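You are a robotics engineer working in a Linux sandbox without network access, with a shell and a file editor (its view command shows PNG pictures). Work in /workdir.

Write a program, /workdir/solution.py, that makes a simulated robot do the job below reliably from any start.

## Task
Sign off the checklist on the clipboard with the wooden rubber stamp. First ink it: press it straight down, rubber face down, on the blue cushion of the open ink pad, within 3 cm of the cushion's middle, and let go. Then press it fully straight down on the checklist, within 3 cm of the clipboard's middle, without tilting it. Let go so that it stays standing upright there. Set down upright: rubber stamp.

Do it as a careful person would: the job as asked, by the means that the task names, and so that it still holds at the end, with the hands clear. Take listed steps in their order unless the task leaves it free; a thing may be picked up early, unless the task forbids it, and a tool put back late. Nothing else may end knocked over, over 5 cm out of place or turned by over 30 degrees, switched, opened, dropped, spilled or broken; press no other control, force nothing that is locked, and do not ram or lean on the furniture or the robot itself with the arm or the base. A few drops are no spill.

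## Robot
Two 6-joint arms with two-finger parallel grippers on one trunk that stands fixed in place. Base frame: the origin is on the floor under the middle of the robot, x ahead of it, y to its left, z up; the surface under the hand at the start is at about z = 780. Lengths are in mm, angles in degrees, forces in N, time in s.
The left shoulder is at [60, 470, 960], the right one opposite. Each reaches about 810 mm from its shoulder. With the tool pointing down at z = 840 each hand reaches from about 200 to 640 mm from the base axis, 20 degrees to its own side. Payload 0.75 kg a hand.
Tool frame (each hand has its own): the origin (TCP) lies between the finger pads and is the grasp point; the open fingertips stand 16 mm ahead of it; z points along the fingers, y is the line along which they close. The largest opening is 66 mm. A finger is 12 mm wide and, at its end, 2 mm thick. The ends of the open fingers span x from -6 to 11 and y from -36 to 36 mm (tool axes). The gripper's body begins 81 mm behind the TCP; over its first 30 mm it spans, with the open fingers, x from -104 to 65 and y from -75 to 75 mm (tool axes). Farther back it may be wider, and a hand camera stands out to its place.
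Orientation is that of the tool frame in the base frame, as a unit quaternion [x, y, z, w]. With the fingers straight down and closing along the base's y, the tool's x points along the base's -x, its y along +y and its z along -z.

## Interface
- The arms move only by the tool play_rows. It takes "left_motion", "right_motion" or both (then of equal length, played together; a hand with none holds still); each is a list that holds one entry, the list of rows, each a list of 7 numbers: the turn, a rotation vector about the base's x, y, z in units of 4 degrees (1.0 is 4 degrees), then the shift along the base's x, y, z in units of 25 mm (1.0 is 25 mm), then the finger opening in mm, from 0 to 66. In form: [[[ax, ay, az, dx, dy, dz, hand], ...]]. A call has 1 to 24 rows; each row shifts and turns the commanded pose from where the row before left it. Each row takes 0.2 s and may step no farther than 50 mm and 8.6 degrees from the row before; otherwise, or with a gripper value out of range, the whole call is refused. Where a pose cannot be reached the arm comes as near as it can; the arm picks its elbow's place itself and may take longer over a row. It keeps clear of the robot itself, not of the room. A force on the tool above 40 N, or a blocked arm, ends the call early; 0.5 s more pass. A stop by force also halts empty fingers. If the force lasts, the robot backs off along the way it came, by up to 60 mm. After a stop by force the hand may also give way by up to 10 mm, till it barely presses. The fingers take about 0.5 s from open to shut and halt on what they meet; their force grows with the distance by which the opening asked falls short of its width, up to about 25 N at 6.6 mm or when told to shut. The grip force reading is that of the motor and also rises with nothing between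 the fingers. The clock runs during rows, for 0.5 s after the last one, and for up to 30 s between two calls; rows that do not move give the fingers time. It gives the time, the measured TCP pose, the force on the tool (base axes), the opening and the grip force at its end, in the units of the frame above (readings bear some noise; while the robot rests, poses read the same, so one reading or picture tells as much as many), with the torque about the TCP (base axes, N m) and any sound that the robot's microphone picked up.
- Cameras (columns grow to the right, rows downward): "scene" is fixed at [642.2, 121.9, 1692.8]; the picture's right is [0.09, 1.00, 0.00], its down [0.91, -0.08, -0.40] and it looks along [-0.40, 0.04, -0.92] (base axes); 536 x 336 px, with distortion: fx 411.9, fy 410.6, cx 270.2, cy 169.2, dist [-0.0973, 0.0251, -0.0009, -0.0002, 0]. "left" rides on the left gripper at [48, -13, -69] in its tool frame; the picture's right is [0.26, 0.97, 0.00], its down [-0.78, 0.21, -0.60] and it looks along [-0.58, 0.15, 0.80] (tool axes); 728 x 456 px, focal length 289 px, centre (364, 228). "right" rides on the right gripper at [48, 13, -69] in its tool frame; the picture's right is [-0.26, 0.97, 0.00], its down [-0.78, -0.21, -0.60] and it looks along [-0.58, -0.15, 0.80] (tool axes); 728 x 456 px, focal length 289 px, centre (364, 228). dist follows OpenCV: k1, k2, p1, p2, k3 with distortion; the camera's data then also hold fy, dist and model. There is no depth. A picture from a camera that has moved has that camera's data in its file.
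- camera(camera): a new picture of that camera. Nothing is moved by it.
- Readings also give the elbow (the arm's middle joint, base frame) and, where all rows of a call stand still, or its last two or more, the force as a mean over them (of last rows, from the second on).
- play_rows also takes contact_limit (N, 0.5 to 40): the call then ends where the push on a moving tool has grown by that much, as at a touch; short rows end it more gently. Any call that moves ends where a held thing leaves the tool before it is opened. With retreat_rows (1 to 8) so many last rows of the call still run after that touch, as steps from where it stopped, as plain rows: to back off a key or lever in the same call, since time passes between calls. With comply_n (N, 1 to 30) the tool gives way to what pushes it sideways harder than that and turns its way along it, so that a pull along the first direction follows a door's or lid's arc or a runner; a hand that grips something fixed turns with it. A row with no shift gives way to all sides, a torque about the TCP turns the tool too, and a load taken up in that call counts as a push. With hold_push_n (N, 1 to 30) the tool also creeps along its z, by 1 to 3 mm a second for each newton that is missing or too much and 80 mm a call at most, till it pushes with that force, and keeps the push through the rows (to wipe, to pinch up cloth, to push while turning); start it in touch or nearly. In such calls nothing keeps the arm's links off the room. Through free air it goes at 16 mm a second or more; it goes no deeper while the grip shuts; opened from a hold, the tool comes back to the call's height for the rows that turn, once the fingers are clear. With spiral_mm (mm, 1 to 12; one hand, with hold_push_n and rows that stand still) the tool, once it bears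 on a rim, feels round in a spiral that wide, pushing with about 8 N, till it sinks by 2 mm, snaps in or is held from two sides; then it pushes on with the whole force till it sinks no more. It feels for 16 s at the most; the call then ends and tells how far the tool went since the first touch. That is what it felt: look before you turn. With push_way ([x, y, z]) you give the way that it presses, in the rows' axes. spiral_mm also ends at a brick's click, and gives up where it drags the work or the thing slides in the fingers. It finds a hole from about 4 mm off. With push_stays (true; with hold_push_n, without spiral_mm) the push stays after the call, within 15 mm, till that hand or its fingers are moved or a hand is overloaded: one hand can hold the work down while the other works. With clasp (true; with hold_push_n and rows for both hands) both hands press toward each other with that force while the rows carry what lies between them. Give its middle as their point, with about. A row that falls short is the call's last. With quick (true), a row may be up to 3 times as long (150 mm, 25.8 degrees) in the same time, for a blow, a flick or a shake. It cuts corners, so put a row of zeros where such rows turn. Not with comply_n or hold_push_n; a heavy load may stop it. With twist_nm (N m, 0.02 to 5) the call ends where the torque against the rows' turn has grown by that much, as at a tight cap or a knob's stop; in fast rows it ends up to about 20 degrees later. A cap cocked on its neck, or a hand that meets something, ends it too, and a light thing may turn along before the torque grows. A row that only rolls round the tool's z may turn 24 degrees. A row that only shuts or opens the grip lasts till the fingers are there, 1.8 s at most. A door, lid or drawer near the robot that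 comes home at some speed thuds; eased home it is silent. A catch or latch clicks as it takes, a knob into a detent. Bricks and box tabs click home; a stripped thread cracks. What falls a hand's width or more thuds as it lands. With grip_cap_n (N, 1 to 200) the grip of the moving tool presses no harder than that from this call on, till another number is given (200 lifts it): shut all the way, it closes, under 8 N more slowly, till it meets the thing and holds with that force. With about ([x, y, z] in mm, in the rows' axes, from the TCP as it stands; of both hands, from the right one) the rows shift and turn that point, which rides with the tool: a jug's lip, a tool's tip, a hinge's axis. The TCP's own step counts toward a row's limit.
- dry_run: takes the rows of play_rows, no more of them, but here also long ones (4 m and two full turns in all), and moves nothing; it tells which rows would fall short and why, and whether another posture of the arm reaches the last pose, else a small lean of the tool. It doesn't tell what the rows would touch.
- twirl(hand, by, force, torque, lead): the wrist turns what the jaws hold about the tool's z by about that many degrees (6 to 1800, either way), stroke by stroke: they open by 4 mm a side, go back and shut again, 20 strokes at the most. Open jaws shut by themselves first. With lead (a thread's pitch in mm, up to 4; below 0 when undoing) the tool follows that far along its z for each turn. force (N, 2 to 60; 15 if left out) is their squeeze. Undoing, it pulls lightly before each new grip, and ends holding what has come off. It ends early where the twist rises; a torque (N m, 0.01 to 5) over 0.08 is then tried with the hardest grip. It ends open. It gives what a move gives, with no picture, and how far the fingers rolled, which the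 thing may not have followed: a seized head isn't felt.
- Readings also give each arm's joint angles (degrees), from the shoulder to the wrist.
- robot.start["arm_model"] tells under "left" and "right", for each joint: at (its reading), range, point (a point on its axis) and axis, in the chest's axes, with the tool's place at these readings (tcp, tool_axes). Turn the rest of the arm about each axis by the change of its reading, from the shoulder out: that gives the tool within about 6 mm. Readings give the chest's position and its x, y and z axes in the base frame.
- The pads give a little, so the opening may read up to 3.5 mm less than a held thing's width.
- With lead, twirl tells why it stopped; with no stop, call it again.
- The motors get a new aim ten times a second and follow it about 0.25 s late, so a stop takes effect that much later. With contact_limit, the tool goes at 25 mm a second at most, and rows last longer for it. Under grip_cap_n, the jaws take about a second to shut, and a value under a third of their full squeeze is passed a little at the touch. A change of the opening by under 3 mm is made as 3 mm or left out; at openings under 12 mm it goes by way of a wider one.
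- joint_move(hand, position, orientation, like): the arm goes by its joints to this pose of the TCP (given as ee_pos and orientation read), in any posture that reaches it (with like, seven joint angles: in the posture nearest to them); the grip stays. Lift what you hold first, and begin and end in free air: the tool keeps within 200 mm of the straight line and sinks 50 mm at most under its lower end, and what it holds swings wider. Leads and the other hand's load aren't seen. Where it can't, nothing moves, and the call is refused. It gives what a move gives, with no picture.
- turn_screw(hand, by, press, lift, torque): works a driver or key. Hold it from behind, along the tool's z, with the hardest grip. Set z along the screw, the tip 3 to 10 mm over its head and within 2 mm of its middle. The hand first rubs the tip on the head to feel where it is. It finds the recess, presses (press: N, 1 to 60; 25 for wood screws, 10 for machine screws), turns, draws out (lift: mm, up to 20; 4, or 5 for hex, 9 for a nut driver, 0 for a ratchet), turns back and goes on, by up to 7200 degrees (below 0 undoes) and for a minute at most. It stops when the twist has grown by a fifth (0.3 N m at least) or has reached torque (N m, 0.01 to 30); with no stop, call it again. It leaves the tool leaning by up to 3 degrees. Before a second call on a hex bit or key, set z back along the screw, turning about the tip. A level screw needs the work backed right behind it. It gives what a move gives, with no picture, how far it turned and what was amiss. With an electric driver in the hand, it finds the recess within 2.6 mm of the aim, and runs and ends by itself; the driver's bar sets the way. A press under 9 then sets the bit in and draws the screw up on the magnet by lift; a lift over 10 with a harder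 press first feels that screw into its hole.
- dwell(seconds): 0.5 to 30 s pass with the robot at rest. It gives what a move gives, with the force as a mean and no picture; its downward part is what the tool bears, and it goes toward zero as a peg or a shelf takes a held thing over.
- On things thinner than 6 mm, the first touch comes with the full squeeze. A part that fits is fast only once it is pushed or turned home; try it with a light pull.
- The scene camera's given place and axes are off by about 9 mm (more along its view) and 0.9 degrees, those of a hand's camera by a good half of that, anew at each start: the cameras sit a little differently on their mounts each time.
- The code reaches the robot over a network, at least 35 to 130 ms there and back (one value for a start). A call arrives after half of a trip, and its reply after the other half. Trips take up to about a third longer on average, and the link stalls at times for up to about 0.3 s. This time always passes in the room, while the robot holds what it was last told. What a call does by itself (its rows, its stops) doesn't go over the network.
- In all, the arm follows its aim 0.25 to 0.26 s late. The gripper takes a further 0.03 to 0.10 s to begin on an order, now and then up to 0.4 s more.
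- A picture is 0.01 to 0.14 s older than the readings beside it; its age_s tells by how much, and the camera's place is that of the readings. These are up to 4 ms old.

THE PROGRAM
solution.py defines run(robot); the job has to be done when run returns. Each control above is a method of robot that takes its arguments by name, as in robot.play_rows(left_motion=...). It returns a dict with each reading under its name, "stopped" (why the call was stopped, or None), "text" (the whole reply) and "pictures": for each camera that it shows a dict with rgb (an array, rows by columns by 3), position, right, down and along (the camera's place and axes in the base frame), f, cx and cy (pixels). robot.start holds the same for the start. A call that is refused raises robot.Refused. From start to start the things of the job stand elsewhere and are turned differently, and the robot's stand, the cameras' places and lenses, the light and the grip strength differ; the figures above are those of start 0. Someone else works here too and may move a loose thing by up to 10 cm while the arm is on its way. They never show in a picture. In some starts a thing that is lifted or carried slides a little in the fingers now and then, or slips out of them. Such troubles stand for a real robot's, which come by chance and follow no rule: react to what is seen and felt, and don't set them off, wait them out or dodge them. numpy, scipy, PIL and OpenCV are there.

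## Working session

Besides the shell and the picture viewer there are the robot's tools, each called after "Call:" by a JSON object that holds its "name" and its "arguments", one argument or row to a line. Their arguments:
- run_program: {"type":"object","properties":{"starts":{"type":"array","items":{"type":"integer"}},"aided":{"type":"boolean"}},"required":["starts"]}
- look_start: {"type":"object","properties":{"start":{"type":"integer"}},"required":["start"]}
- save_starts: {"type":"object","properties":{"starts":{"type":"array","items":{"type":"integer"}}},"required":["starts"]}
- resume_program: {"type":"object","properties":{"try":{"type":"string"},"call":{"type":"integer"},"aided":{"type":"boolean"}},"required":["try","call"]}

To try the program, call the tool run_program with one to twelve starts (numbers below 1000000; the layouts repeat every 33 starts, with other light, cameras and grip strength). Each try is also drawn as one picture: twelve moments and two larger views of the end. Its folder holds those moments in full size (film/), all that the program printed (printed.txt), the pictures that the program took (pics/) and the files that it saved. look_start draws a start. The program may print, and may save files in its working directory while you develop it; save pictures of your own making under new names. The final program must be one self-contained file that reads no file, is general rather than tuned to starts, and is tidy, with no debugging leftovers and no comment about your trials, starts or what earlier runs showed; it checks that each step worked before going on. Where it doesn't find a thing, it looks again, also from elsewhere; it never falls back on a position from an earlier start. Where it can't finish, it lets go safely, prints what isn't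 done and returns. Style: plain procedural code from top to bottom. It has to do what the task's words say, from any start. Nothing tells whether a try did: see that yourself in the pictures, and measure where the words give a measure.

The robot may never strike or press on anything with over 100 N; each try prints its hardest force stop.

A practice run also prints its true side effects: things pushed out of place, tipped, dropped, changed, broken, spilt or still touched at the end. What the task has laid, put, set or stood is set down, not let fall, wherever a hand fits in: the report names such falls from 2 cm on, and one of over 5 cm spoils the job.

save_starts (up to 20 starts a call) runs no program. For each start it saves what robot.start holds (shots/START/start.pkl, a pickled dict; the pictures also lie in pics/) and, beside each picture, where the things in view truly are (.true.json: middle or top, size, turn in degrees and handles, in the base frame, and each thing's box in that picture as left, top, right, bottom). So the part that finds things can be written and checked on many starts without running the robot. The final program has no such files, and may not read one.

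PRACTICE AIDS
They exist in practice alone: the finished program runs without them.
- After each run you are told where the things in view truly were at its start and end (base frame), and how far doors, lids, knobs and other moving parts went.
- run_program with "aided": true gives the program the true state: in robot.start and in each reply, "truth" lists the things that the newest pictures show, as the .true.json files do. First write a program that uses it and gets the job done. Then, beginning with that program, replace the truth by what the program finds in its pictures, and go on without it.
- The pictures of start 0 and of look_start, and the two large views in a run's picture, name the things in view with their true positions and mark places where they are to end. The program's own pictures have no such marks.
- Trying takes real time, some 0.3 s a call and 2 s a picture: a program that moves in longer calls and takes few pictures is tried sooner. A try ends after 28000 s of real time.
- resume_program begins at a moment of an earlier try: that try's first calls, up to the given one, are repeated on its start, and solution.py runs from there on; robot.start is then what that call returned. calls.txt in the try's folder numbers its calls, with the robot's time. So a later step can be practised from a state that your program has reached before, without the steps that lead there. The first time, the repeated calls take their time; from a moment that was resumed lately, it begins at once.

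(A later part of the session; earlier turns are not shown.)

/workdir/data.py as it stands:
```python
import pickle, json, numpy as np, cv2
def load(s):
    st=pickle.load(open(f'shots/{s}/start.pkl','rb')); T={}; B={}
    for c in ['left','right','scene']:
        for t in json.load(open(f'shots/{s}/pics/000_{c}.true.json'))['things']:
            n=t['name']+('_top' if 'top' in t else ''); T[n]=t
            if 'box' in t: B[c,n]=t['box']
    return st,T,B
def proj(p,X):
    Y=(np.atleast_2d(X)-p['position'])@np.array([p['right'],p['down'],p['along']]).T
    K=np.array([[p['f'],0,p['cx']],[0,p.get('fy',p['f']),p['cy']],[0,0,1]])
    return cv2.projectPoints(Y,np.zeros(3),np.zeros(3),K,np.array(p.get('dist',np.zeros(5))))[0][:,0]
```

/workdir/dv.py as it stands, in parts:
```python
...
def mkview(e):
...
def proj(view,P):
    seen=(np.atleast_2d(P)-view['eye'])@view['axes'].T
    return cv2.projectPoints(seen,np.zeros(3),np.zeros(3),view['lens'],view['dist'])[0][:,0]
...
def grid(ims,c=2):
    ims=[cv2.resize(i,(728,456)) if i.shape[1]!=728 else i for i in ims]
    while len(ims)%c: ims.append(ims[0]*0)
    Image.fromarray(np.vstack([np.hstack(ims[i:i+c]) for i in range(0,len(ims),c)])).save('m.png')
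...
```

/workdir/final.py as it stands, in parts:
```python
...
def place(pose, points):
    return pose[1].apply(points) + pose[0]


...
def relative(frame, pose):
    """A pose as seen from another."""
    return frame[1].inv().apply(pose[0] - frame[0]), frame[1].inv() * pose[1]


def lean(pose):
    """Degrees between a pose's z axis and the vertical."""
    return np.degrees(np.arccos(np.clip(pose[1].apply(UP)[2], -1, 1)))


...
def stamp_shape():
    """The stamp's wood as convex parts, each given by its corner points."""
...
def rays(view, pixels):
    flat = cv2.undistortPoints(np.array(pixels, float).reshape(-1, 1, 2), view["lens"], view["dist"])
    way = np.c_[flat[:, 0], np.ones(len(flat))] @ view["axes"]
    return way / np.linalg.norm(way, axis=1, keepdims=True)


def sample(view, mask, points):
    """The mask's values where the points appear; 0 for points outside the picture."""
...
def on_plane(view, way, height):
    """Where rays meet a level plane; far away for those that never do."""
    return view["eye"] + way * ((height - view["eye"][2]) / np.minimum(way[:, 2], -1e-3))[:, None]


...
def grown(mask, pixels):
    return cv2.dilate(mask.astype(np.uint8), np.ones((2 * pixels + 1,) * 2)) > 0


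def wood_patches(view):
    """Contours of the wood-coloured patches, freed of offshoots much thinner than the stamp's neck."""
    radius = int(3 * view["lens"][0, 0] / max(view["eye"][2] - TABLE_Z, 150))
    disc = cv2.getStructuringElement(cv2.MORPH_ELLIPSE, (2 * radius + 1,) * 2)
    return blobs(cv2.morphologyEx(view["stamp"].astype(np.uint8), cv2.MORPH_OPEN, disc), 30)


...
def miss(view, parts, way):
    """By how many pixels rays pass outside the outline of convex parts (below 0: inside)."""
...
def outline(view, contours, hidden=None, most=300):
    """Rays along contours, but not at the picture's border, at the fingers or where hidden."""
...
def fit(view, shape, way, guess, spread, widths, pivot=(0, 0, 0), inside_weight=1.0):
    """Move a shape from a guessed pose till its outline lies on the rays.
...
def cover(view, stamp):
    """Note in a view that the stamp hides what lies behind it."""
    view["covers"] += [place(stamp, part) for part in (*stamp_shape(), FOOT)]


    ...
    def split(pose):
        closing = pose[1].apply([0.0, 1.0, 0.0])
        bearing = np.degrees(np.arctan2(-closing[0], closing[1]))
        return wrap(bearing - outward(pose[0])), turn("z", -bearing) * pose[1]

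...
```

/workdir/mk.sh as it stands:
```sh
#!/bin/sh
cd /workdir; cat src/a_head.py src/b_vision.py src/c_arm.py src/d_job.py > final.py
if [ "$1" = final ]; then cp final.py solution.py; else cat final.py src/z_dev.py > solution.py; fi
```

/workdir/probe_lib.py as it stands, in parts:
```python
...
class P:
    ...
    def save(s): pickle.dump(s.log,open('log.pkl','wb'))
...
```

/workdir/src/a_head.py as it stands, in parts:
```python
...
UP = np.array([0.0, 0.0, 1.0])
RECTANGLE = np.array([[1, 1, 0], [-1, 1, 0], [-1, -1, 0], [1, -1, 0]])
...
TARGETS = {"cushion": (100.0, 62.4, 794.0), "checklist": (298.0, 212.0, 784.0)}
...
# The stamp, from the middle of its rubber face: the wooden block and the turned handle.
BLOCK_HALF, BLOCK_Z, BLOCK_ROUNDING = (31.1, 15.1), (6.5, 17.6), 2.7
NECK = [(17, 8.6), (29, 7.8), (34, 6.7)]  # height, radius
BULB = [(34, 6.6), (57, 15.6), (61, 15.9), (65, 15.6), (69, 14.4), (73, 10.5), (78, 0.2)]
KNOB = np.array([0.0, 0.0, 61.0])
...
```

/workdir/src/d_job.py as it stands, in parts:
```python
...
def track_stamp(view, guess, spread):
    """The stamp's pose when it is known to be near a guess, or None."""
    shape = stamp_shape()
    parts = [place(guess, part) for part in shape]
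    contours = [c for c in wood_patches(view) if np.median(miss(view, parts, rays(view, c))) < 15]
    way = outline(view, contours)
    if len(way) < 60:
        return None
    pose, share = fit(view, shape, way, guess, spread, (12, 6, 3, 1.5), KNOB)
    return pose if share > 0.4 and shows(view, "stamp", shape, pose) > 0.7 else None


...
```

View /workdir/m.png

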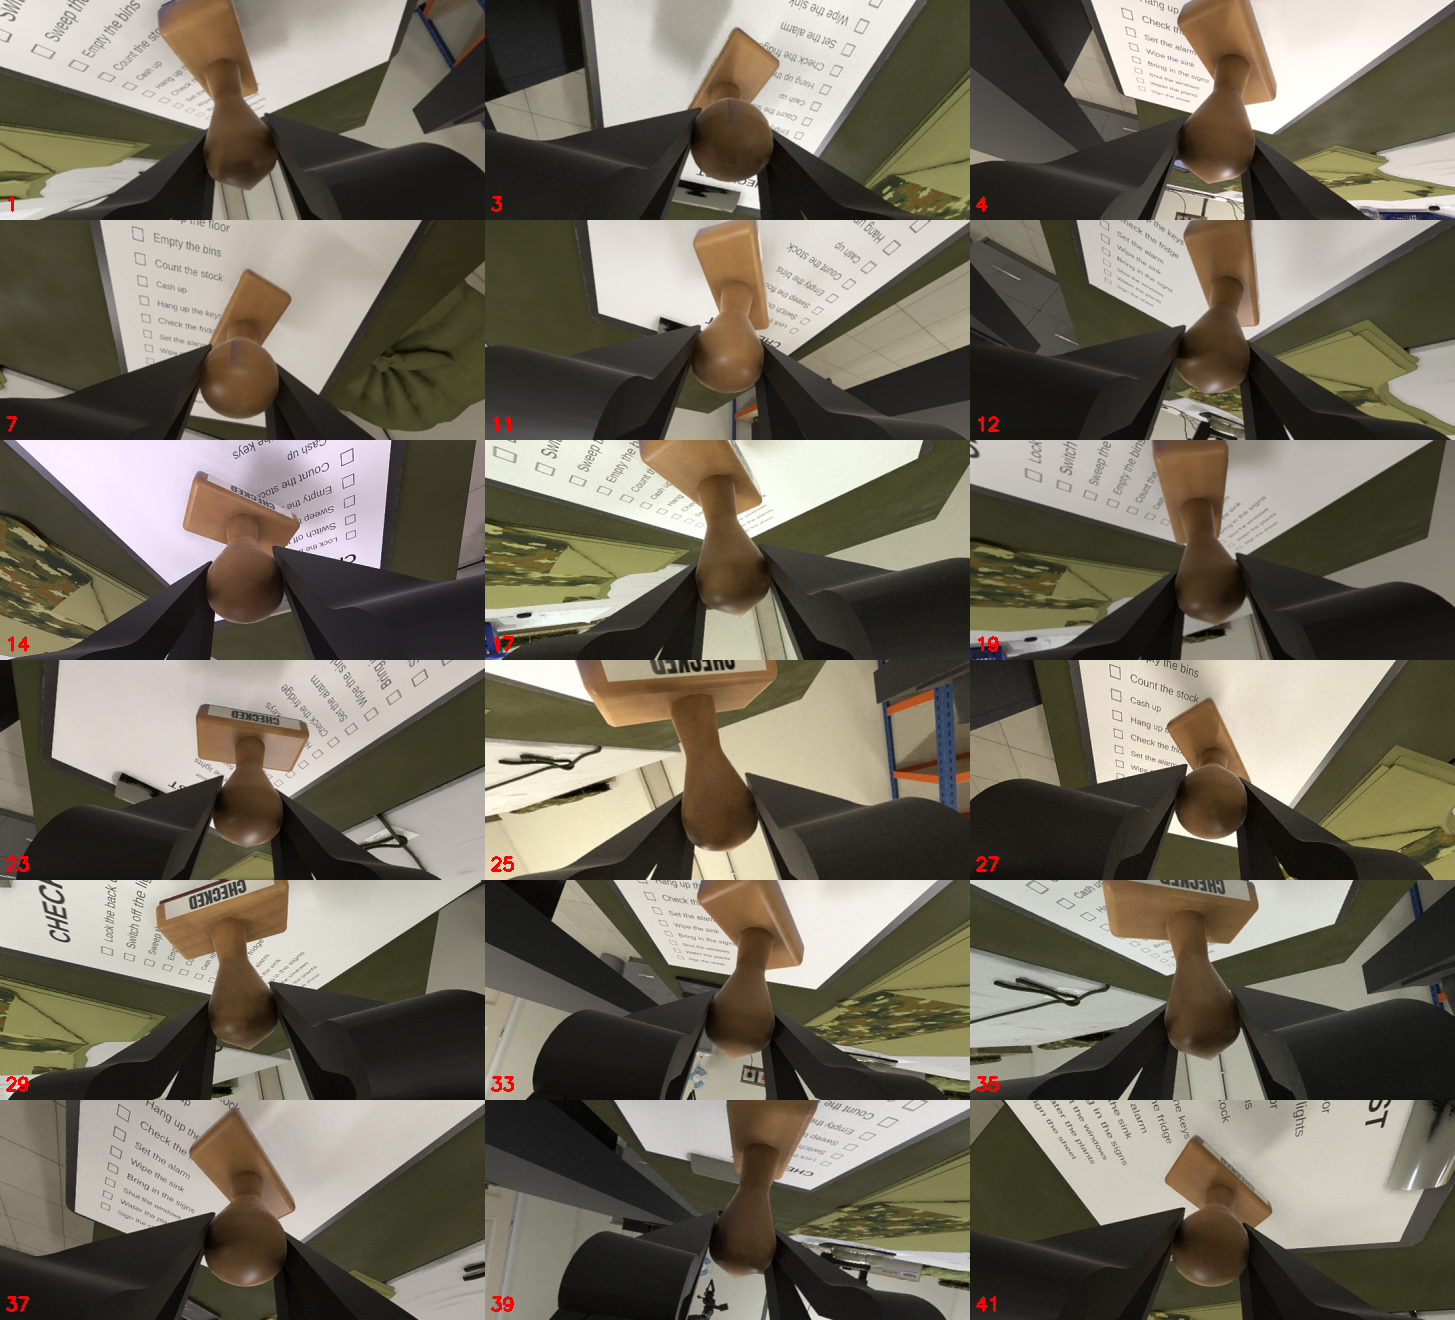

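```bash
cd /workdir && cat > lev.py <<'E'
from evalscene import *
def segments(view, grey, name, guess):
    found = cv2.createLineSegmentDetector().detect(grey)[0]
    ends = found.reshape(-1, 2, 2)
    length = np.linalg.norm(ends[:, 0] - ends[:, 1], axis=1)
    a, b = rays(view, ends[:, 0]), rays(view, ends[:, 1])
    mid = (a + b) / np.linalg.norm(a + b, axis=1, keepdims=True)
    L_, W_, _ = TARGETS[name]
    there = np.abs(guess[1].inv().apply(on_plane(view, mid, guess[0][2]) - guess[0]))
    near = sample(view, grown(view[name], 12), view['eye'] + 100 * mid) > 0
    keep = (length > MINLEN) & near & (there[:, 0] < L_ / 2 + 120) & (there[:, 1] < W_ / 2 + 120) & (miss(view, view['covers'], mid) > 4)
    normal = np.cross(a, b); normal /= np.linalg.norm(normal, axis=1, keepdims=True)
    return normal[keep], mid[keep], length[keep], ends[keep]
MINLEN=8; POW=0.5; SIG=1.0; PRI=1.0
def level(view, grey, name, guess):
    normal, mid, length, ends = segments(view, grey, name, guess)
    best = np.zeros(3); lattice = np.indices((17, 17, 17)).reshape(3, -1).T - 8
    for step in (2.0, 0.7, 0.2):
        turns = best + step * lattice
        axes = (Rot.from_rotvec(turns, degrees=True) * guess[1]).as_matrix()[:, :, :2]
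        off = np.abs(normal @ axes) / np.sqrt(1.001 - (mid @ axes) ** 2)
        off = np.degrees(off.min(axis=2))
        hit = np.exp(-0.5 * off ** 2 / ((SIG*25 / length) ** 2 + 0.3**2 + step ** 2))
        score = hit @ (length/20) ** POW - PRI*0.5 * np.sum((turns / [5, 5, 6]) ** 2, axis=1)
        best = turns[score.argmax()]
    return best, hit[score.argmax()], ends
if __name__=='__main__':
    exec(' '.join(sys.argv[1:]))
    H=pickle.load(open('hov.pkl','rb')); E=[]; ims=[]
    for j,h in enumerate(H):
        v=mkview(h['e']); cover(v,h['p']); grey=np.ascontiguousarray(h['e']['pic']['rgb'][:,:,1])
        t,hit,ends=level(v,grey,h['name'],h['g'])
        R=Rot.from_rotvec(t,degrees=True); l=lean(relative((0*UP,R),h['p']))
        E.append((h['name']=='cushion',l-h['st']['tilt'],lean(h['p'])-h['st']['tilt']))
        if 'V' in globals(): print(j,h['key'],h['name'][:3],'tool',round(180-lean(v['tool'])),t.round(1).tolist(),'n',len(hit),round(hit.sum()),'true',h['st']['tilt'],'est %.1f'%l,'plain %.1f'%lean(h['p']))
        if j in globals().get('SHOW',()):
            im=h['e']['pic']['rgb'].copy()
            for e_,x in zip(ends,hit): cv2.line(im,tuple(e_[0].astype(int).tolist()),tuple(e_[1].astype(int).tolist()),(0,255,0) if x>0.4 else (255,0,0),2)
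            ims.append(im)
    if ims: grid(ims)
    E=np.array(E)
    for c in (0,1): x=E[E[:,0]==c,1:]; print('rms',np.sqrt((x**2).mean(0)).round(2),'max',np.abs(x).max(0).round(1))
E
python3 lev.py "V=1;SHOW=(3,12,19,29)"
```

```text
0 008_start6:12 che tool 33 [-0.2, -3.5, 2.7] n 72 54 true 4 est 5.7 plain 4.6
1 008_start6:13 che tool 42 [-0.4, -4.0, 2.3] n 97 57 true 3 est 1.7 plain 4.4
2 008_start6:20 che tool 1 [-1.1, -2.9, -0.2] n 82 58 true 1 est 3.2 plain 0.4
3 008_start6:26 che tool 1 [-1.2, 0.1, -0.3] n 94 63 true 5 est 4.1 plain 3.7
4 009_start0:35 che tool 34 [1.5, -1.3, -1.3] n 54 35 true 4 est 3.1 plain 4.0
5 009_start0:43 che tool 30 [-0.4, -0.2, -2.0] n 75 44 true 5 est 7.5 plain 7.9
6 009_start23:17 che tool 8 [2.5, 1.5, 0.2] n 130 71 true 0 est 1.1 plain 2.0
7 009_start23:25 che tool 1 [2.5, 0.5, -0.2] n 60 40 true 1 est 0.4 plain 2.2
8 009_start23:26 che tool 2 [2.5, 0.5, -0.2] n 77 55 true 2 est 2.1 plain 2.8
9 010_start0:18 che tool 38 [1.5, -1.3, -1.3] n 43 28 true 5 est 2.9 plain 1.9
10 010_start0:19 che tool 39 [1.5, -1.3, -1.3] n 46 33 true 6 est 3.8 plain 2.0
11 010_start1:28 che tool 26 [3.1, -2.2, -1.5] n 73 42 true 6 est 5.4 plain 2.4
12 010_start1:37 che tool 31 [9.1, -3.4, 0.4] n 47 25 true 8 est 14.7 plain 5.2
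13 010_start1:45 che tool 25 [3.1, -2.2, -1.5] n 74 42 true 7 est 7.1 plain 4.0
14 010_start12:19 che tool 12 [2.6, 3.0, -0.9] n 48 39 true 2 est 2.5 plain 1.8
15 010_start12:28 che tool 12 [2.7, 3.1, -0.9] n 56 45 true 2 est 1.8 plain 2.4
16 010_start12:29 che tool 11 [2.7, 3.3, -0.5] n 67 49 true 3 est 2.4 plain 2.2
17 010_start2:18 che tool 47 [-0.2, -0.8, 1.6] n 66 47 true 1 est 0.8 plain 0.4
18 010_start2:19 che tool 48 [-0.2, -0.5, 1.8] n 87 57 true 2 est 0.8 plain 1.2
19 010_start6:17 che tool 38 [0.1, -2.8, 3.7] n 75 51 true 0 est 0.9 plain 2.7
20 010_start6:18 che tool 39 [-0.4, -3.3, 3.2] n 94 58 true 1 est 1.5 plain 1.9
21 011_start8:17 che tool 31 [1.1, -2.3, -1.1] n 74 37 true 5 est 1.7 plain 0.9
22 011_start8:18 che tool 32 [0.9, -2.2, -1.1] n 94 44 true 5 est 2.4 plain 0.5
23 011_start9:17 che tool 16 [-4.5, 2.0, -0.7] n 80 50 true 6 est 5.0 plain 0.1
24 011_start9:18 che tool 16 [-2.0, 0.5, 1.3] n 107 77 true 7 est 2.8 plain 1.0
25 012_start34:16 che tool 66 [-3.1, -0.2, -0.9] n 10 6 true 3 est 2.2 plain 0.9
26 012_start34:17 che tool 65 [-2.7, -3.5, -0.6] n 11 7 true 3 est 4.3 plain 1.8
27 012_start34:28 che tool 3 [3.6, -5.2, -3.1] n 58 33 true 4 est 6.1 plain 0.8
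28 012_start34:29 che tool 2 [3.4, -4.8, -3.3] n 64 36 true 3 est 5.7 plain 0.3
29 012_start36:17 che tool 34 [1.8, -0.9, -0.6] n 70 39 true 10 est 2.7 plain 0.6
30 012_start36:18 che tool 34 [2.0, -0.9, -0.2] n 77 46 true 11 est 3.1 plain 1.0
31 012_start36:27 che tool 7 [0.4, 3.0, 1.7] n 69 57 true 2 est 3.5 plain 0.6
32 012_start36:28 che tool 6 [0.7, 1.6, 1.8] n 102 77 true 2 est 1.7 plain 0.4
33 012_start37:18 che tool 45 [0.0, -0.3, -1.3] n 41 29 true 1 est 0.8 plain 1.0
34 012_start37:19 che tool 46 [0.0, -0.3, -1.3] n 47 36 true 1 est 0.4 plain 0.6
35 012_start38:15 che tool 50 [0.4, 1.5, -0.6] n 55 33 true 2 est 1.9 plain 1.0
36 012_start38:16 che tool 51 [0.2, 1.6, -0.7] n 86 54 true 3 est 1.6 plain 0.2
37 012_start40:26 che tool 14 [-1.1, -0.3, 6.2] n 62 45 true 1 est 0.5 plain 0.7
38 012_start40:27 che tool 14 [-2.0, -1.0, 5.5] n 68 53 true 1 est 1.9 plain 0.4
39 012_start44:16 che tool 57 [-1.1, 1.4, -1.6] n 48 35 true 1 est 1.3 plain 0.7
40 012_start44:17 che tool 56 [-1.1, 1.4, -1.6] n 62 44 true 2 est 2.1 plain 0.7
41 012_start54:30 che tool 8 [4.7, -0.6, -9.5] n 47 24 true 4 est 5.5 plain 0.8
42 012_start54:31 che tool 7 [4.6, -0.2, -9.8] n 69 37 true 3 est 4.8 plain 0.2
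43 008_start6:5 cus tool 3 [-0.3, -0.9, 4.0] n 17 12 true 3 est 2.2 plain 1.2
44 009_start0:7 cus tool 42 [1.2, -0.9, -2.5] n 8 4 true 1 est 1.0 plain 0.7
45 009_start23:7 cus tool 5 [-1.0, 0.4, 1.1] n 15 10 true 3 est 2.0 plain 2.0
46 009_start6:7 cus tool 4 [-1.1, -1.4, 4.0] n 14 11 true 4 est 3.6 plain 5.3
47 009_start6:19 cus tool 4 [-1.6, -1.7, 4.0] n 10 9 true 4 est 4.0 plain 6.2
48 010_start0:8 cus tool 44 [1.5, -0.5, -2.5] n 5 4 true 10 est 8.7 plain 8.3
49 010_start1:8 cus tool 4 [-3.4, -0.9, 2.3] n 12 9 true 2 est 0.3 plain 3.7
50 010_start12:8 cus tool 4 [2.9, 0.0, -2.2] n 21 15 true 2 est 3.6 plain 5.8
51 010_start2:7 cus tool 2 [1.2, -0.5, 1.5] n 17 14 true 1 est 1.9 plain 0.7
52 010_start6:7 cus tool 2 [-0.7, -1.3, 4.0] n 13 12 true 2 est 2.3 plain 3.7
53 011_start3:7 cus tool 3 [1.1, 2.5, -0.7] n 20 15 true 4 est 2.2 plain 0.6
54 011_start3:36 cus tool 41 [-3.6, 1.4, -1.1] n 10 8 true 1 est 8.8 plain 5.0
55 011_start4:6 cus tool 23 [-1.5, -2.6, 5.8] n 10 9 true 7 est 8.1 plain 5.6
56 011_start4:15 cus tool 25 [-1.2, -2.8, 5.7] n 8 7 true 4 est 2.9 plain 0.3
57 011_start4:23 cus tool 26 [-1.7, -2.5, 6.0] n 8 8 true 4 est 3.5 plain 0.8
58 011_start4:31 cus tool 26 [-1.4, -2.9, 5.8] n 8 8 true 4 est 3.8 plain 1.4
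59 011_start4:38 cus tool 26 [-0.9, -3.0, 5.6] n 8 7 true 4 est 3.4 plain 0.6
60 011_start4:45 cus tool 25 [-0.8, -3.4, 5.5] n 8 7 true 3 est 3.5 plain 2.4
61 011_start4:52 cus tool 30 [-1.5, -2.4, 5.8] n 15 7 true 5 est 3.6 plain 0.8
62 011_start5:6 cus tool 1 [-0.4, -0.8, -2.2] n 13 11 true 1 est 1.4 plain 0.5
63 011_start7:7 cus tool 3 [-2.8, 0.2, 0.2] n 19 15 true 3 est 5.0 plain 3.6
64 011_start8:7 cus tool 32 [1.7, 2.5, -1.1] n 16 11 true 2 est 2.3 plain 1.1
65 011_start9:7 cus tool 23 [0.6, 0.5, 0.4] n 13 9 true 3 est 6.0 plain 5.2
66 012_start34:7 cus tool 3 [-3.2, -1.2, 2.2] n 22 19 true 2 est 3.5 plain 0.2
67 012_start36:6 cus tool 4 [-0.4, -0.4, -0.5] n 18 15 true 3 est 0.8 plain 0.3
68 012_start37:8 cus tool 17 [-0.5, -2.4, 5.8] n 11 10 true 4 est 2.6 plain 0.3
69 012_start38:6 cus tool 1 [1.0, 0.5, -2.2] n 26 16 true 1 est 0.9 plain 0.4
70 012_start40:7 cus tool 4 [-3.4, -0.5, 0.2] n 19 15 true 3 est 3.5 plain 0.4
71 012_start44:6 cus tool 9 [0.5, -1.4, 4.2] n 23 17 true 2 est 1.1 plain 0.4
72 012_start54:7 cus tool 4 [2.8, -0.1, 0.9] n 10 9 true 4 est 2.8 plain 0.1
73 012_start62:7 cus tool 4 [-1.6, -0.3, 4.7] n 10 9 true 3 est 2.0 plain 0.4
rms [2.43 3.18] max [ 7.9 10. ]
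rms [1.84 2.44] max [7.8 4.2]
```

View /workdir/m.png

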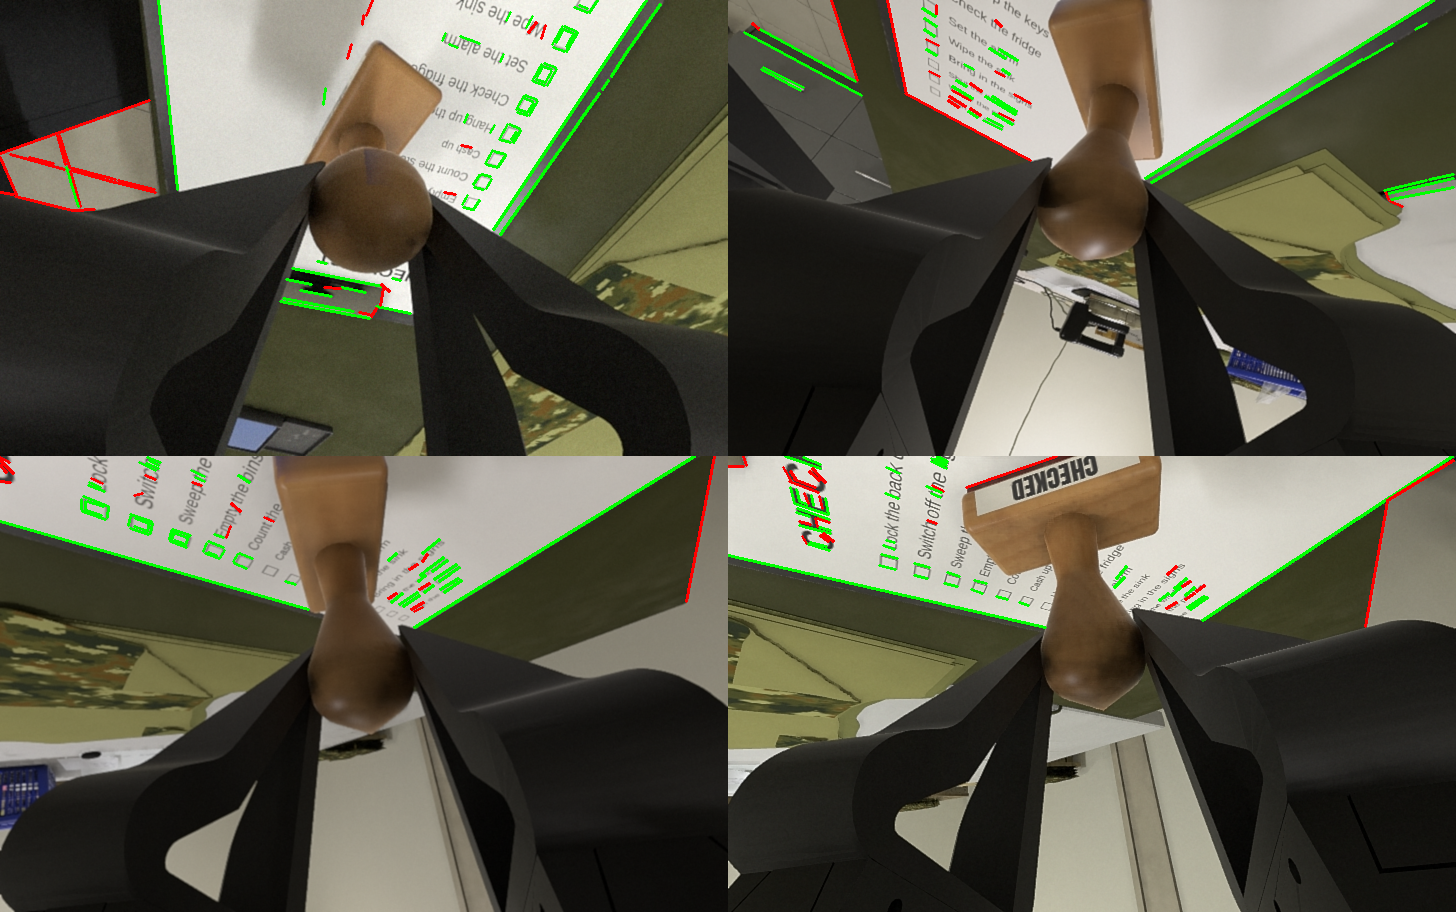

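```bash
cd /workdir && cat > t1.py <<'E'
from evalscene import *
import final
H=pickle.load(open('hov.pkl','rb')); ims=[]
for j in map(int,sys.argv[1:]):
    h=H[j]; v=mkview(h['e']); p=h['p']
    parts=[place(p,q) for q in stamp_shape()]
    way=outline(v,[c for c in wood_patches(v) if np.median(miss(v,parts,rays(v,c)))<15])
    K=2; im=cv2.resize(h['e']['pic']['rgb'][:300,190:550],None,fx=K,fy=K,interpolation=cv2.INTER_CUBIC)
    tr=lambda u:((u-[190,0]+0.5)*K).astype(np.int32)
    for P in parts: cv2.polylines(im,[cv2.convexHull(tr(proj(v,P)))],True,(0,255,255),1)
    for u,m in zip(proj(v,v['eye']+100*way),miss(v,parts,way)): cv2.circle(im,tuple(tr(u).tolist()),2,(0,255,0) if abs(m)<1.5 else (255,0,255),-1)
    cv2.putText(im,str(j),(5,30),0,1,(255,0,0),2); ims.append(im)
Image.fromarray(np.vstack([np.hstack(ims[i:i+2]) for i in range(0,len(ims),2)])).save('m.png')
E
python3 t1.py 29 24 21 54
```

```text
(no output)
```

View /workdir/m.png

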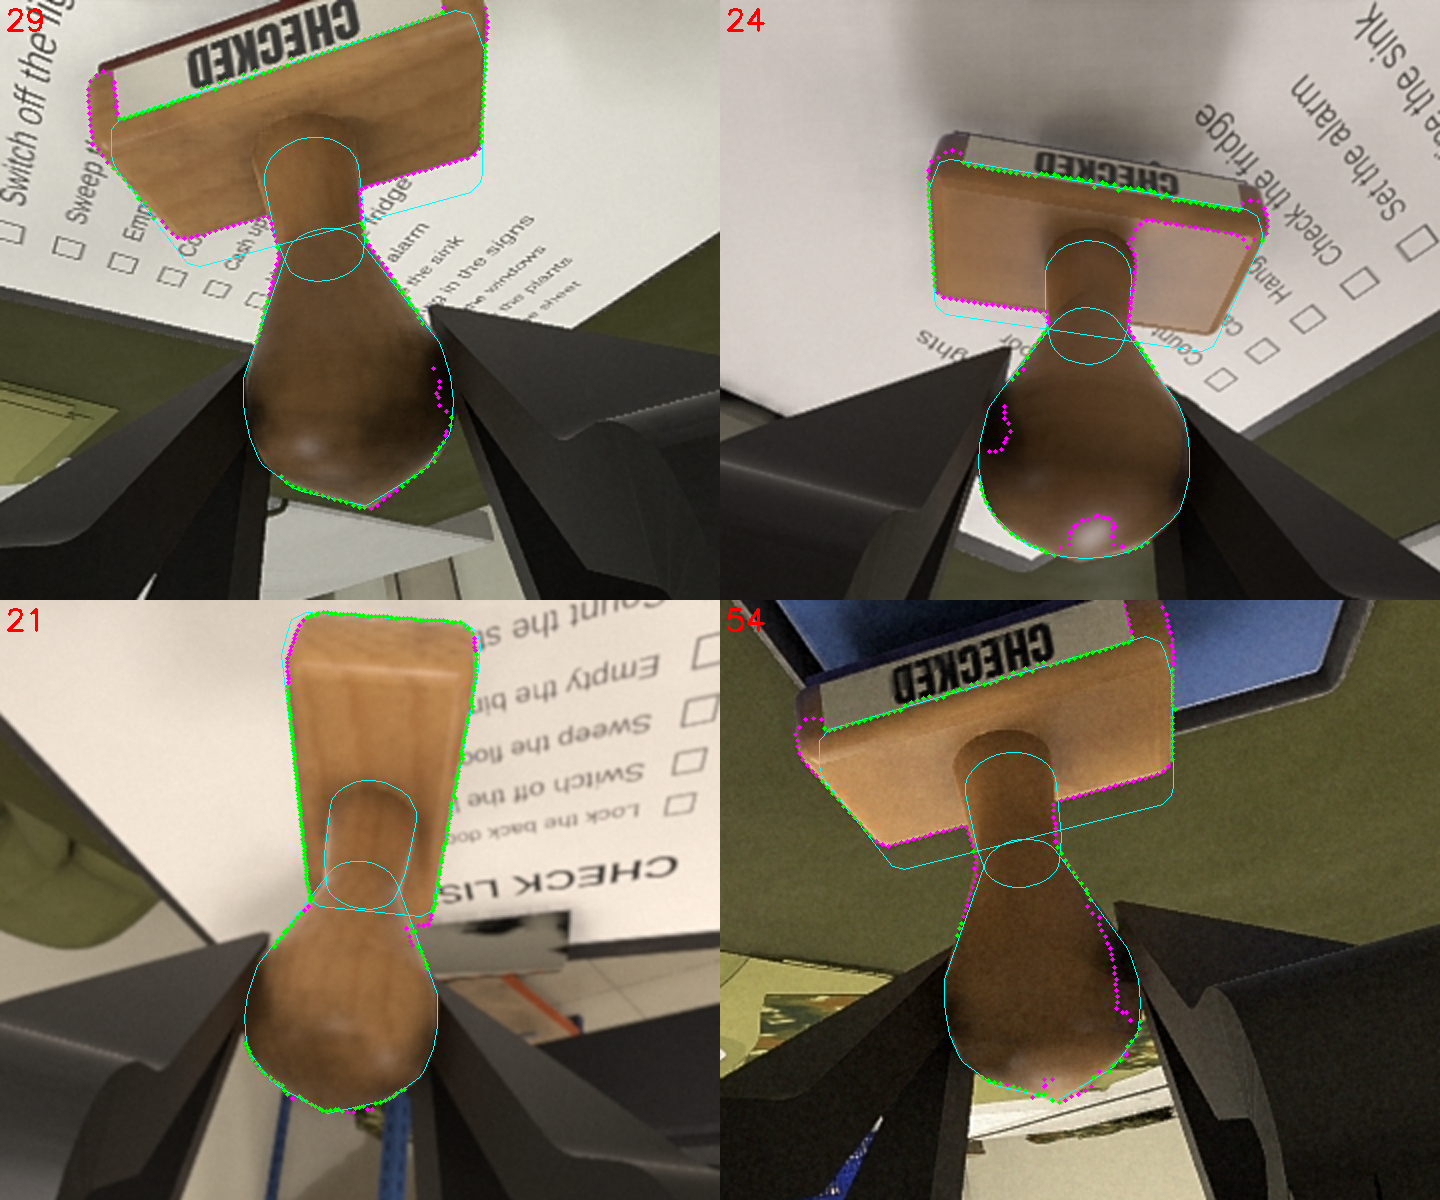

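```bash
cd /workdir && python3 - <<'E'
p='src/d_job.py'; s=open(p).read()
s=s.replace('''    way = outline(view, contours)
    if len(way) < 60:
        return None
    pose, share = fit(view, shape, way, guess, spread, (12, 6, 3, 1.5), KNOB)
''','''    way, pose = outline(view, contours), guess
    for widths in ((12, 6), (6, 3, 1.5)):
        facing = np.sign(relative(pose, (view["eye"], pose[1]))[0][1])
        unlabelled = way[miss(view, [place(pose, LABEL * [1, facing, 1])], way) > 0]
        if len(unlabelled) < 60:
            return None
        pose, share = fit(view, shape, unlabelled, pose, spread, widths, KNOB, inside_weight=0.5)
''')
open(p,'w').write(s)
p='src/a_head.py'; s=open(p).read()
s=s.replace('''FOOT = ''','''LABEL = np.vstack([RECTANGLE * [27.5, 2, 0] + [0, 16, z] for z in (2, 19)])  # on a long side, with a margin
FOOT = ''')
open(p,'w').write(s)
E
./mk.sh; python3 hov.py >/dev/null; python3 lev.py "V=1" | awk '/rms/{print;next} {e=$(NF-2)-$(NF-4); if (e>1.8||e<-1.8) print}'; python3 t1.py 29 24 21 27
```

```text
0 008_start6:12 che tool 33 [-0.2, -3.5, 2.7] n 71 53 true 4 est 6.0 plain 4.9
2 008_start6:20 che tool 1 [-1.1, -2.9, -0.2] n 82 58 true 1 est 3.8 plain 1.2
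5 009_start0:43 che tool 30 [-0.4, -0.2, -2.0] n 75 44 true 5 est 7.3 plain 7.7
10 010_start0:19 che tool 39 [1.5, -1.3, -1.3] n 46 33 true 6 est 3.9 plain 2.1
12 010_start1:37 che tool 31 [9.1, -3.4, 0.4] n 47 25 true 8 est 14.0 plain 4.5
21 011_start8:17 che tool 31 [1.1, -2.3, -1.1] n 74 37 true 5 est 1.8 plain 1.0
22 011_start8:18 che tool 32 [0.9, -2.2, -1.1] n 94 44 true 5 est 2.4 plain 1.1
23 011_start9:17 che tool 16 [-4.5, 2.0, -0.7] n 80 50 true 6 est 9.0 plain 5.2
27 012_start34:28 che tool 3 [3.6, -5.2, -3.1] n 58 33 true 4 est 6.4 plain 0.9
28 012_start34:29 che tool 2 [3.4, -4.8, -3.3] n 64 36 true 3 est 5.9 plain 0.2
29 012_start36:17 che tool 34 [1.8, -0.9, -0.6] n 73 42 true 10 est 12.1 plain 10.1
30 012_start36:18 che tool 34 [2.0, -0.9, -0.2] n 67 39 true 11 est 12.8 plain 10.6
53 011_start3:7 cus tool 3 [1.1, 2.5, -0.7] n 20 15 true 4 est 2.0 plain 1.0
65 011_start9:7 cus tool 23 [0.6, 0.5, 0.4] n 13 9 true 3 est 0.7 plain 0.1
67 012_start36:6 cus tool 4 [-0.4, -0.4, -0.5] n 17 14 true 3 est 1.1 plain 0.8
rms [1.74 1.94] max [6. 4.]
rms [1.1  2.28] max [2.3 4.2]
```

View /workdir/m.png

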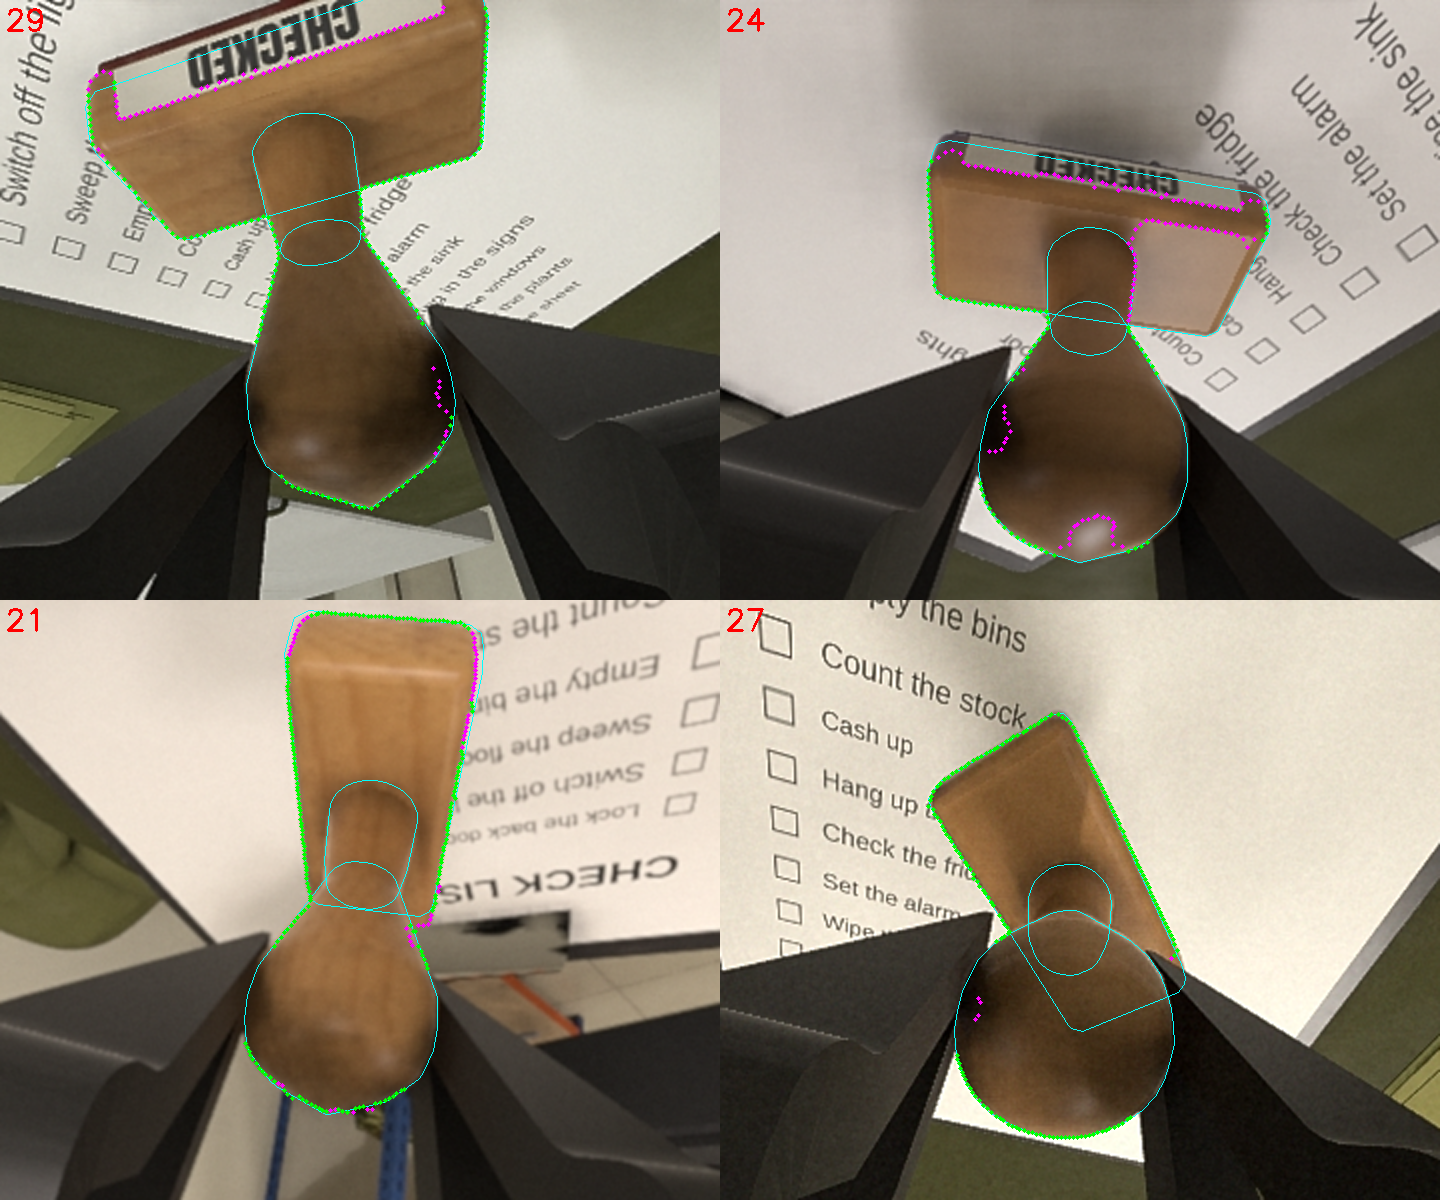

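```bash
cd /workdir && cat > calib3.py <<'E'
from evalscene import *
import final
rng=np.random.default_rng(0)
H=pickle.load(open('hov.pkl','rb')); V=[]; seen=set()
for h in H:
    k=(h['key'].split(':')[0],tuple(np.round(relative(mkview(h['e'])['tool'],h['p'])[1].as_rotvec()*6)))
    if k in seen: continue
    seen.add(k); v=mkview(h['e']); p=h['p']
    parts=[place(p,q) for q in stamp_shape()]
    way=outline(v,[c for c in wood_patches(v) if np.median(miss(v,parts,rays(v,c)))<15])
    facing=np.sign(relative(p,(v['eye'],p[1]))[0][1]); way=way[miss(v,[place(p,LABEL*[1,facing,1])],way)>0]
    V.append([{k:v[k] for k in ('eye','lens')},way,p])
names=['L','W','z0','z1','rv','rt','rb','n0','n1','n2','zb','b1z','b1','b2','b3','b4','b5']
x0=np.array([31.1,15.1,6.5,17.6,2.7,2.7,2.7,8.6,7.8,6.7,34,57,15.6,15.9,15.6,14.4,10.5])
def shape(x):
    L_,W_,z0,z1,rv,rt,rb,n0,n1,n2,zb,b1z,b1,b2,b3,b4,b5=x
    P=[]
    for z,ins in ((z0,rb),(z0+0.3*rb,0.3*rb),(z0+rb,0),(z1-rt,0),(z1-0.3*rt,0.3*rt),(z1,rt)):
        for a,b in ((0,rv),(0.3*rv,0.3*rv),(rv,0)): P.append(RECTANGLE*[L_-ins-a,W_-ins-b,0]+z*UP)
    around=np.linspace(0,2*np.pi,28,endpoint=False)
    T=lambda part:np.vstack([np.c_[r*np.cos(around),r*np.sin(around),np.full(28,z)] for z,r in part])
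    return [np.vstack(P),T([(17,n0),(29,n1),(zb,n2)]),T([(zb,n2),(b1z,b1),(61,b2),(65,b3),(69,b4),(73,b5),(78,0.2)])]
def posed(p,s):
    rot=Rot.from_rotvec(s[3:],degrees=True)*p[1]; return place(p,KNOB)+s[:3]-rot.apply(KNOB),rot
def res(v,way,p,sh): return miss(v,[place(p,q) for q in sh],way)
x=x0.copy(); sig=np.array([.3,1,3,2,2,2,2,1,1,1,2,2,.5,.2,.5,.7,1]); print(len(V))
for it,wd in enumerate((3,2,1.5,1,1,1,1,1)):
    sh=shape(x); shs=[shape(x+0.03*e) for e in np.eye(len(x))]; A=np.diag(1/sig**2); b=(x-x0)/sig**2; back=[]; tot=[]
    for v,way,p in V:
        r=res(v,way,p,sh); Jx=np.column_stack([(res(v,way,p,s)-r)/.03 for s in shs]); Jp=np.column_stack([(res(v,way,posed(p,.03*e),sh)-r)/.03 for e in np.eye(6)])
        w=0.2/(wd+r**2/wd)**2; N=np.linalg.inv(Jp.T@(Jp*w[:,None])+np.eye(6)/25); C=Jx.T@(Jp*w[:,None]); gp=Jp.T@(w*r)
        A+=Jx.T@(Jx*w[:,None])-C@N@C.T; b+=Jx.T@(w*r)-C@N@gp; back.append((N,C,gp)); tot.append(np.mean(np.abs(r)<.7))
    d=-np.linalg.solve(A,b); x+=d; x[4:7]=np.maximum(x[4:7],0.05)
    for e,(N,C,gp) in zip(V,back): e[2]=posed(e[2],-N@(gp+C.T@d))
    print(it,round(np.mean(tot),3),dict(zip(names,x.round(1).tolist())) if it in(3,7) else '')
E
python3 calib3.py
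```

```text
51
0 0.72 
1 0.734 
2 0.739 
3 0.744 {'L': 31.1, 'W': 15.0, 'z0': 5.0, 'z1': 16.5, 'rv': 2.6, 'rt': 1.9, 'rb': 2.6, 'n0': 9.1, 'n1': 7.7, 'n2': 7.0, 'zb': 34.8, 'b1z': 56.9, 'b1': 15.6, 'b2': 15.9, 'b3': 15.7, 'b4': 14.3, 'b5': 10.4}
4 0.742 
5 0.742 
6 0.742 
7 0.743 {'L': 31.1, 'W': 15.0, 'z0': 4.9, 'z1': 16.4, 'rv': 2.5, 'rt': 1.9, 'rb': 2.3, 'n0': 9.2, 'n1': 7.7, 'n2': 7.0, 'zb': 34.8, 'b1z': 56.8, 'b1': 15.6, 'b2': 15.9, 'b3': 15.7, 'b4': 14.3, 'b5': 10.3}
```

```bash
cd /workdir && python3 - <<'E'
p='src/a_head.py'; s=open(p).read()
s=s.replace('(31.1, 15.1), (6.5, 17.6), 2.7','(31.1, 15.0), (4.9, 16.4), 2.3')
s=s.replace('[(17, 8.6), (29, 7.8), (34, 6.7)]','[(16, 9.3), (29, 7.7), (35, 7.0)]')
s=s.replace('[(34, 6.6), (57, 15.6), (61, 15.9), (65, 15.6), (69, 14.4), (73, 10.5), (78, 0.2)]','[(35, 7.0), (57, 15.6), (61, 15.9), (65, 15.7), (69, 14.3), (73, 10.3), (78, 0.2)]')
s=s.replace('for z in (2, 19)])','for z in (1, 18)])')
open(p,'w').write(s)
E
./mk.sh; python3 hov.py >/dev/null; python3 lev.py "V=1" | awk '/rms/{print;next} {e=$(NF-2)-$(NF-4); if (e>1.8||e<-1.8) print}'; for o in "POW=1" "POW=1;PRI=3" "POW=0.75;PRI=2" "POW=1;PRI=2;SIG=1.5" "POW=1;PRI=2;SIG=0.6" "POW=1;PRI=2;MINLEN=12"; do echo $o $(python3 lev.py "$o"); done
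```

```text
2 008_start6:20 che tool 1 [-1.1, -2.9, -0.2] n 82 58 true 1 est 3.4 plain 1.0
12 010_start1:37 che tool 31 [9.1, -3.4, 0.4] n 47 25 true 8 est 14.8 plain 5.2
21 011_start8:17 che tool 31 [1.1, -2.3, -1.1] n 74 37 true 5 est 2.5 plain 1.5
22 011_start8:18 che tool 32 [0.9, -2.2, -1.1] n 94 44 true 5 est 2.7 plain 0.9
23 011_start9:17 che tool 16 [-4.5, 2.0, -0.7] n 80 50 true 6 est 8.1 plain 4.2
27 012_start34:28 che tool 3 [3.6, -5.2, -3.1] n 58 33 true 4 est 6.8 plain 1.3
28 012_start34:29 che tool 2 [3.4, -4.8, -3.3] n 64 36 true 3 est 6.3 plain 0.6
31 012_start36:27 che tool 7 [0.4, 3.0, 1.7] n 69 57 true 2 est 4.1 plain 1.5
48 010_start0:8 cus tool 44 [1.5, -0.5, -2.5] n 5 4 true 10 est 6.2 plain 5.9
67 012_start36:6 cus tool 4 [-0.4, -0.4, -0.5] n 18 15 true 3 est 0.7 plain 0.1
rms [1.53 1.87] max [6.8 4.1]
rms [1.23 2.3 ] max [3.8 4.1]
POW=1 rms [2.31 1.87] max [10.8 4.1] rms [1.12 2.3 ] max [3.1 4.1]
POW=1;PRI=3 rms [2.19 1.87] max [10.6 4.1] rms [1.24 2.3 ] max [3.8 4.1]
POW=0.75;PRI=2 rms [1.57 1.87] max [6.8 4.1] rms [1.29 2.3 ] max [3.8 4.1]
POW=1;PRI=2;SIG=1.5 rms [2.23 1.87] max [10.6 4.1] rms [1.21 2.3 ] max [3.8 4.1]
POW=1;PRI=2;SIG=0.6 rms [2.23 1.87] max [10.6 4.1] rms [1.07 2.3 ] max [3.1 4.1]
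POW=1;PRI=2;MINLEN=12 rms [2.34 1.87] max [10.8 4.1] rms [1.21 2.3 ] max [3.8 4.1]
```

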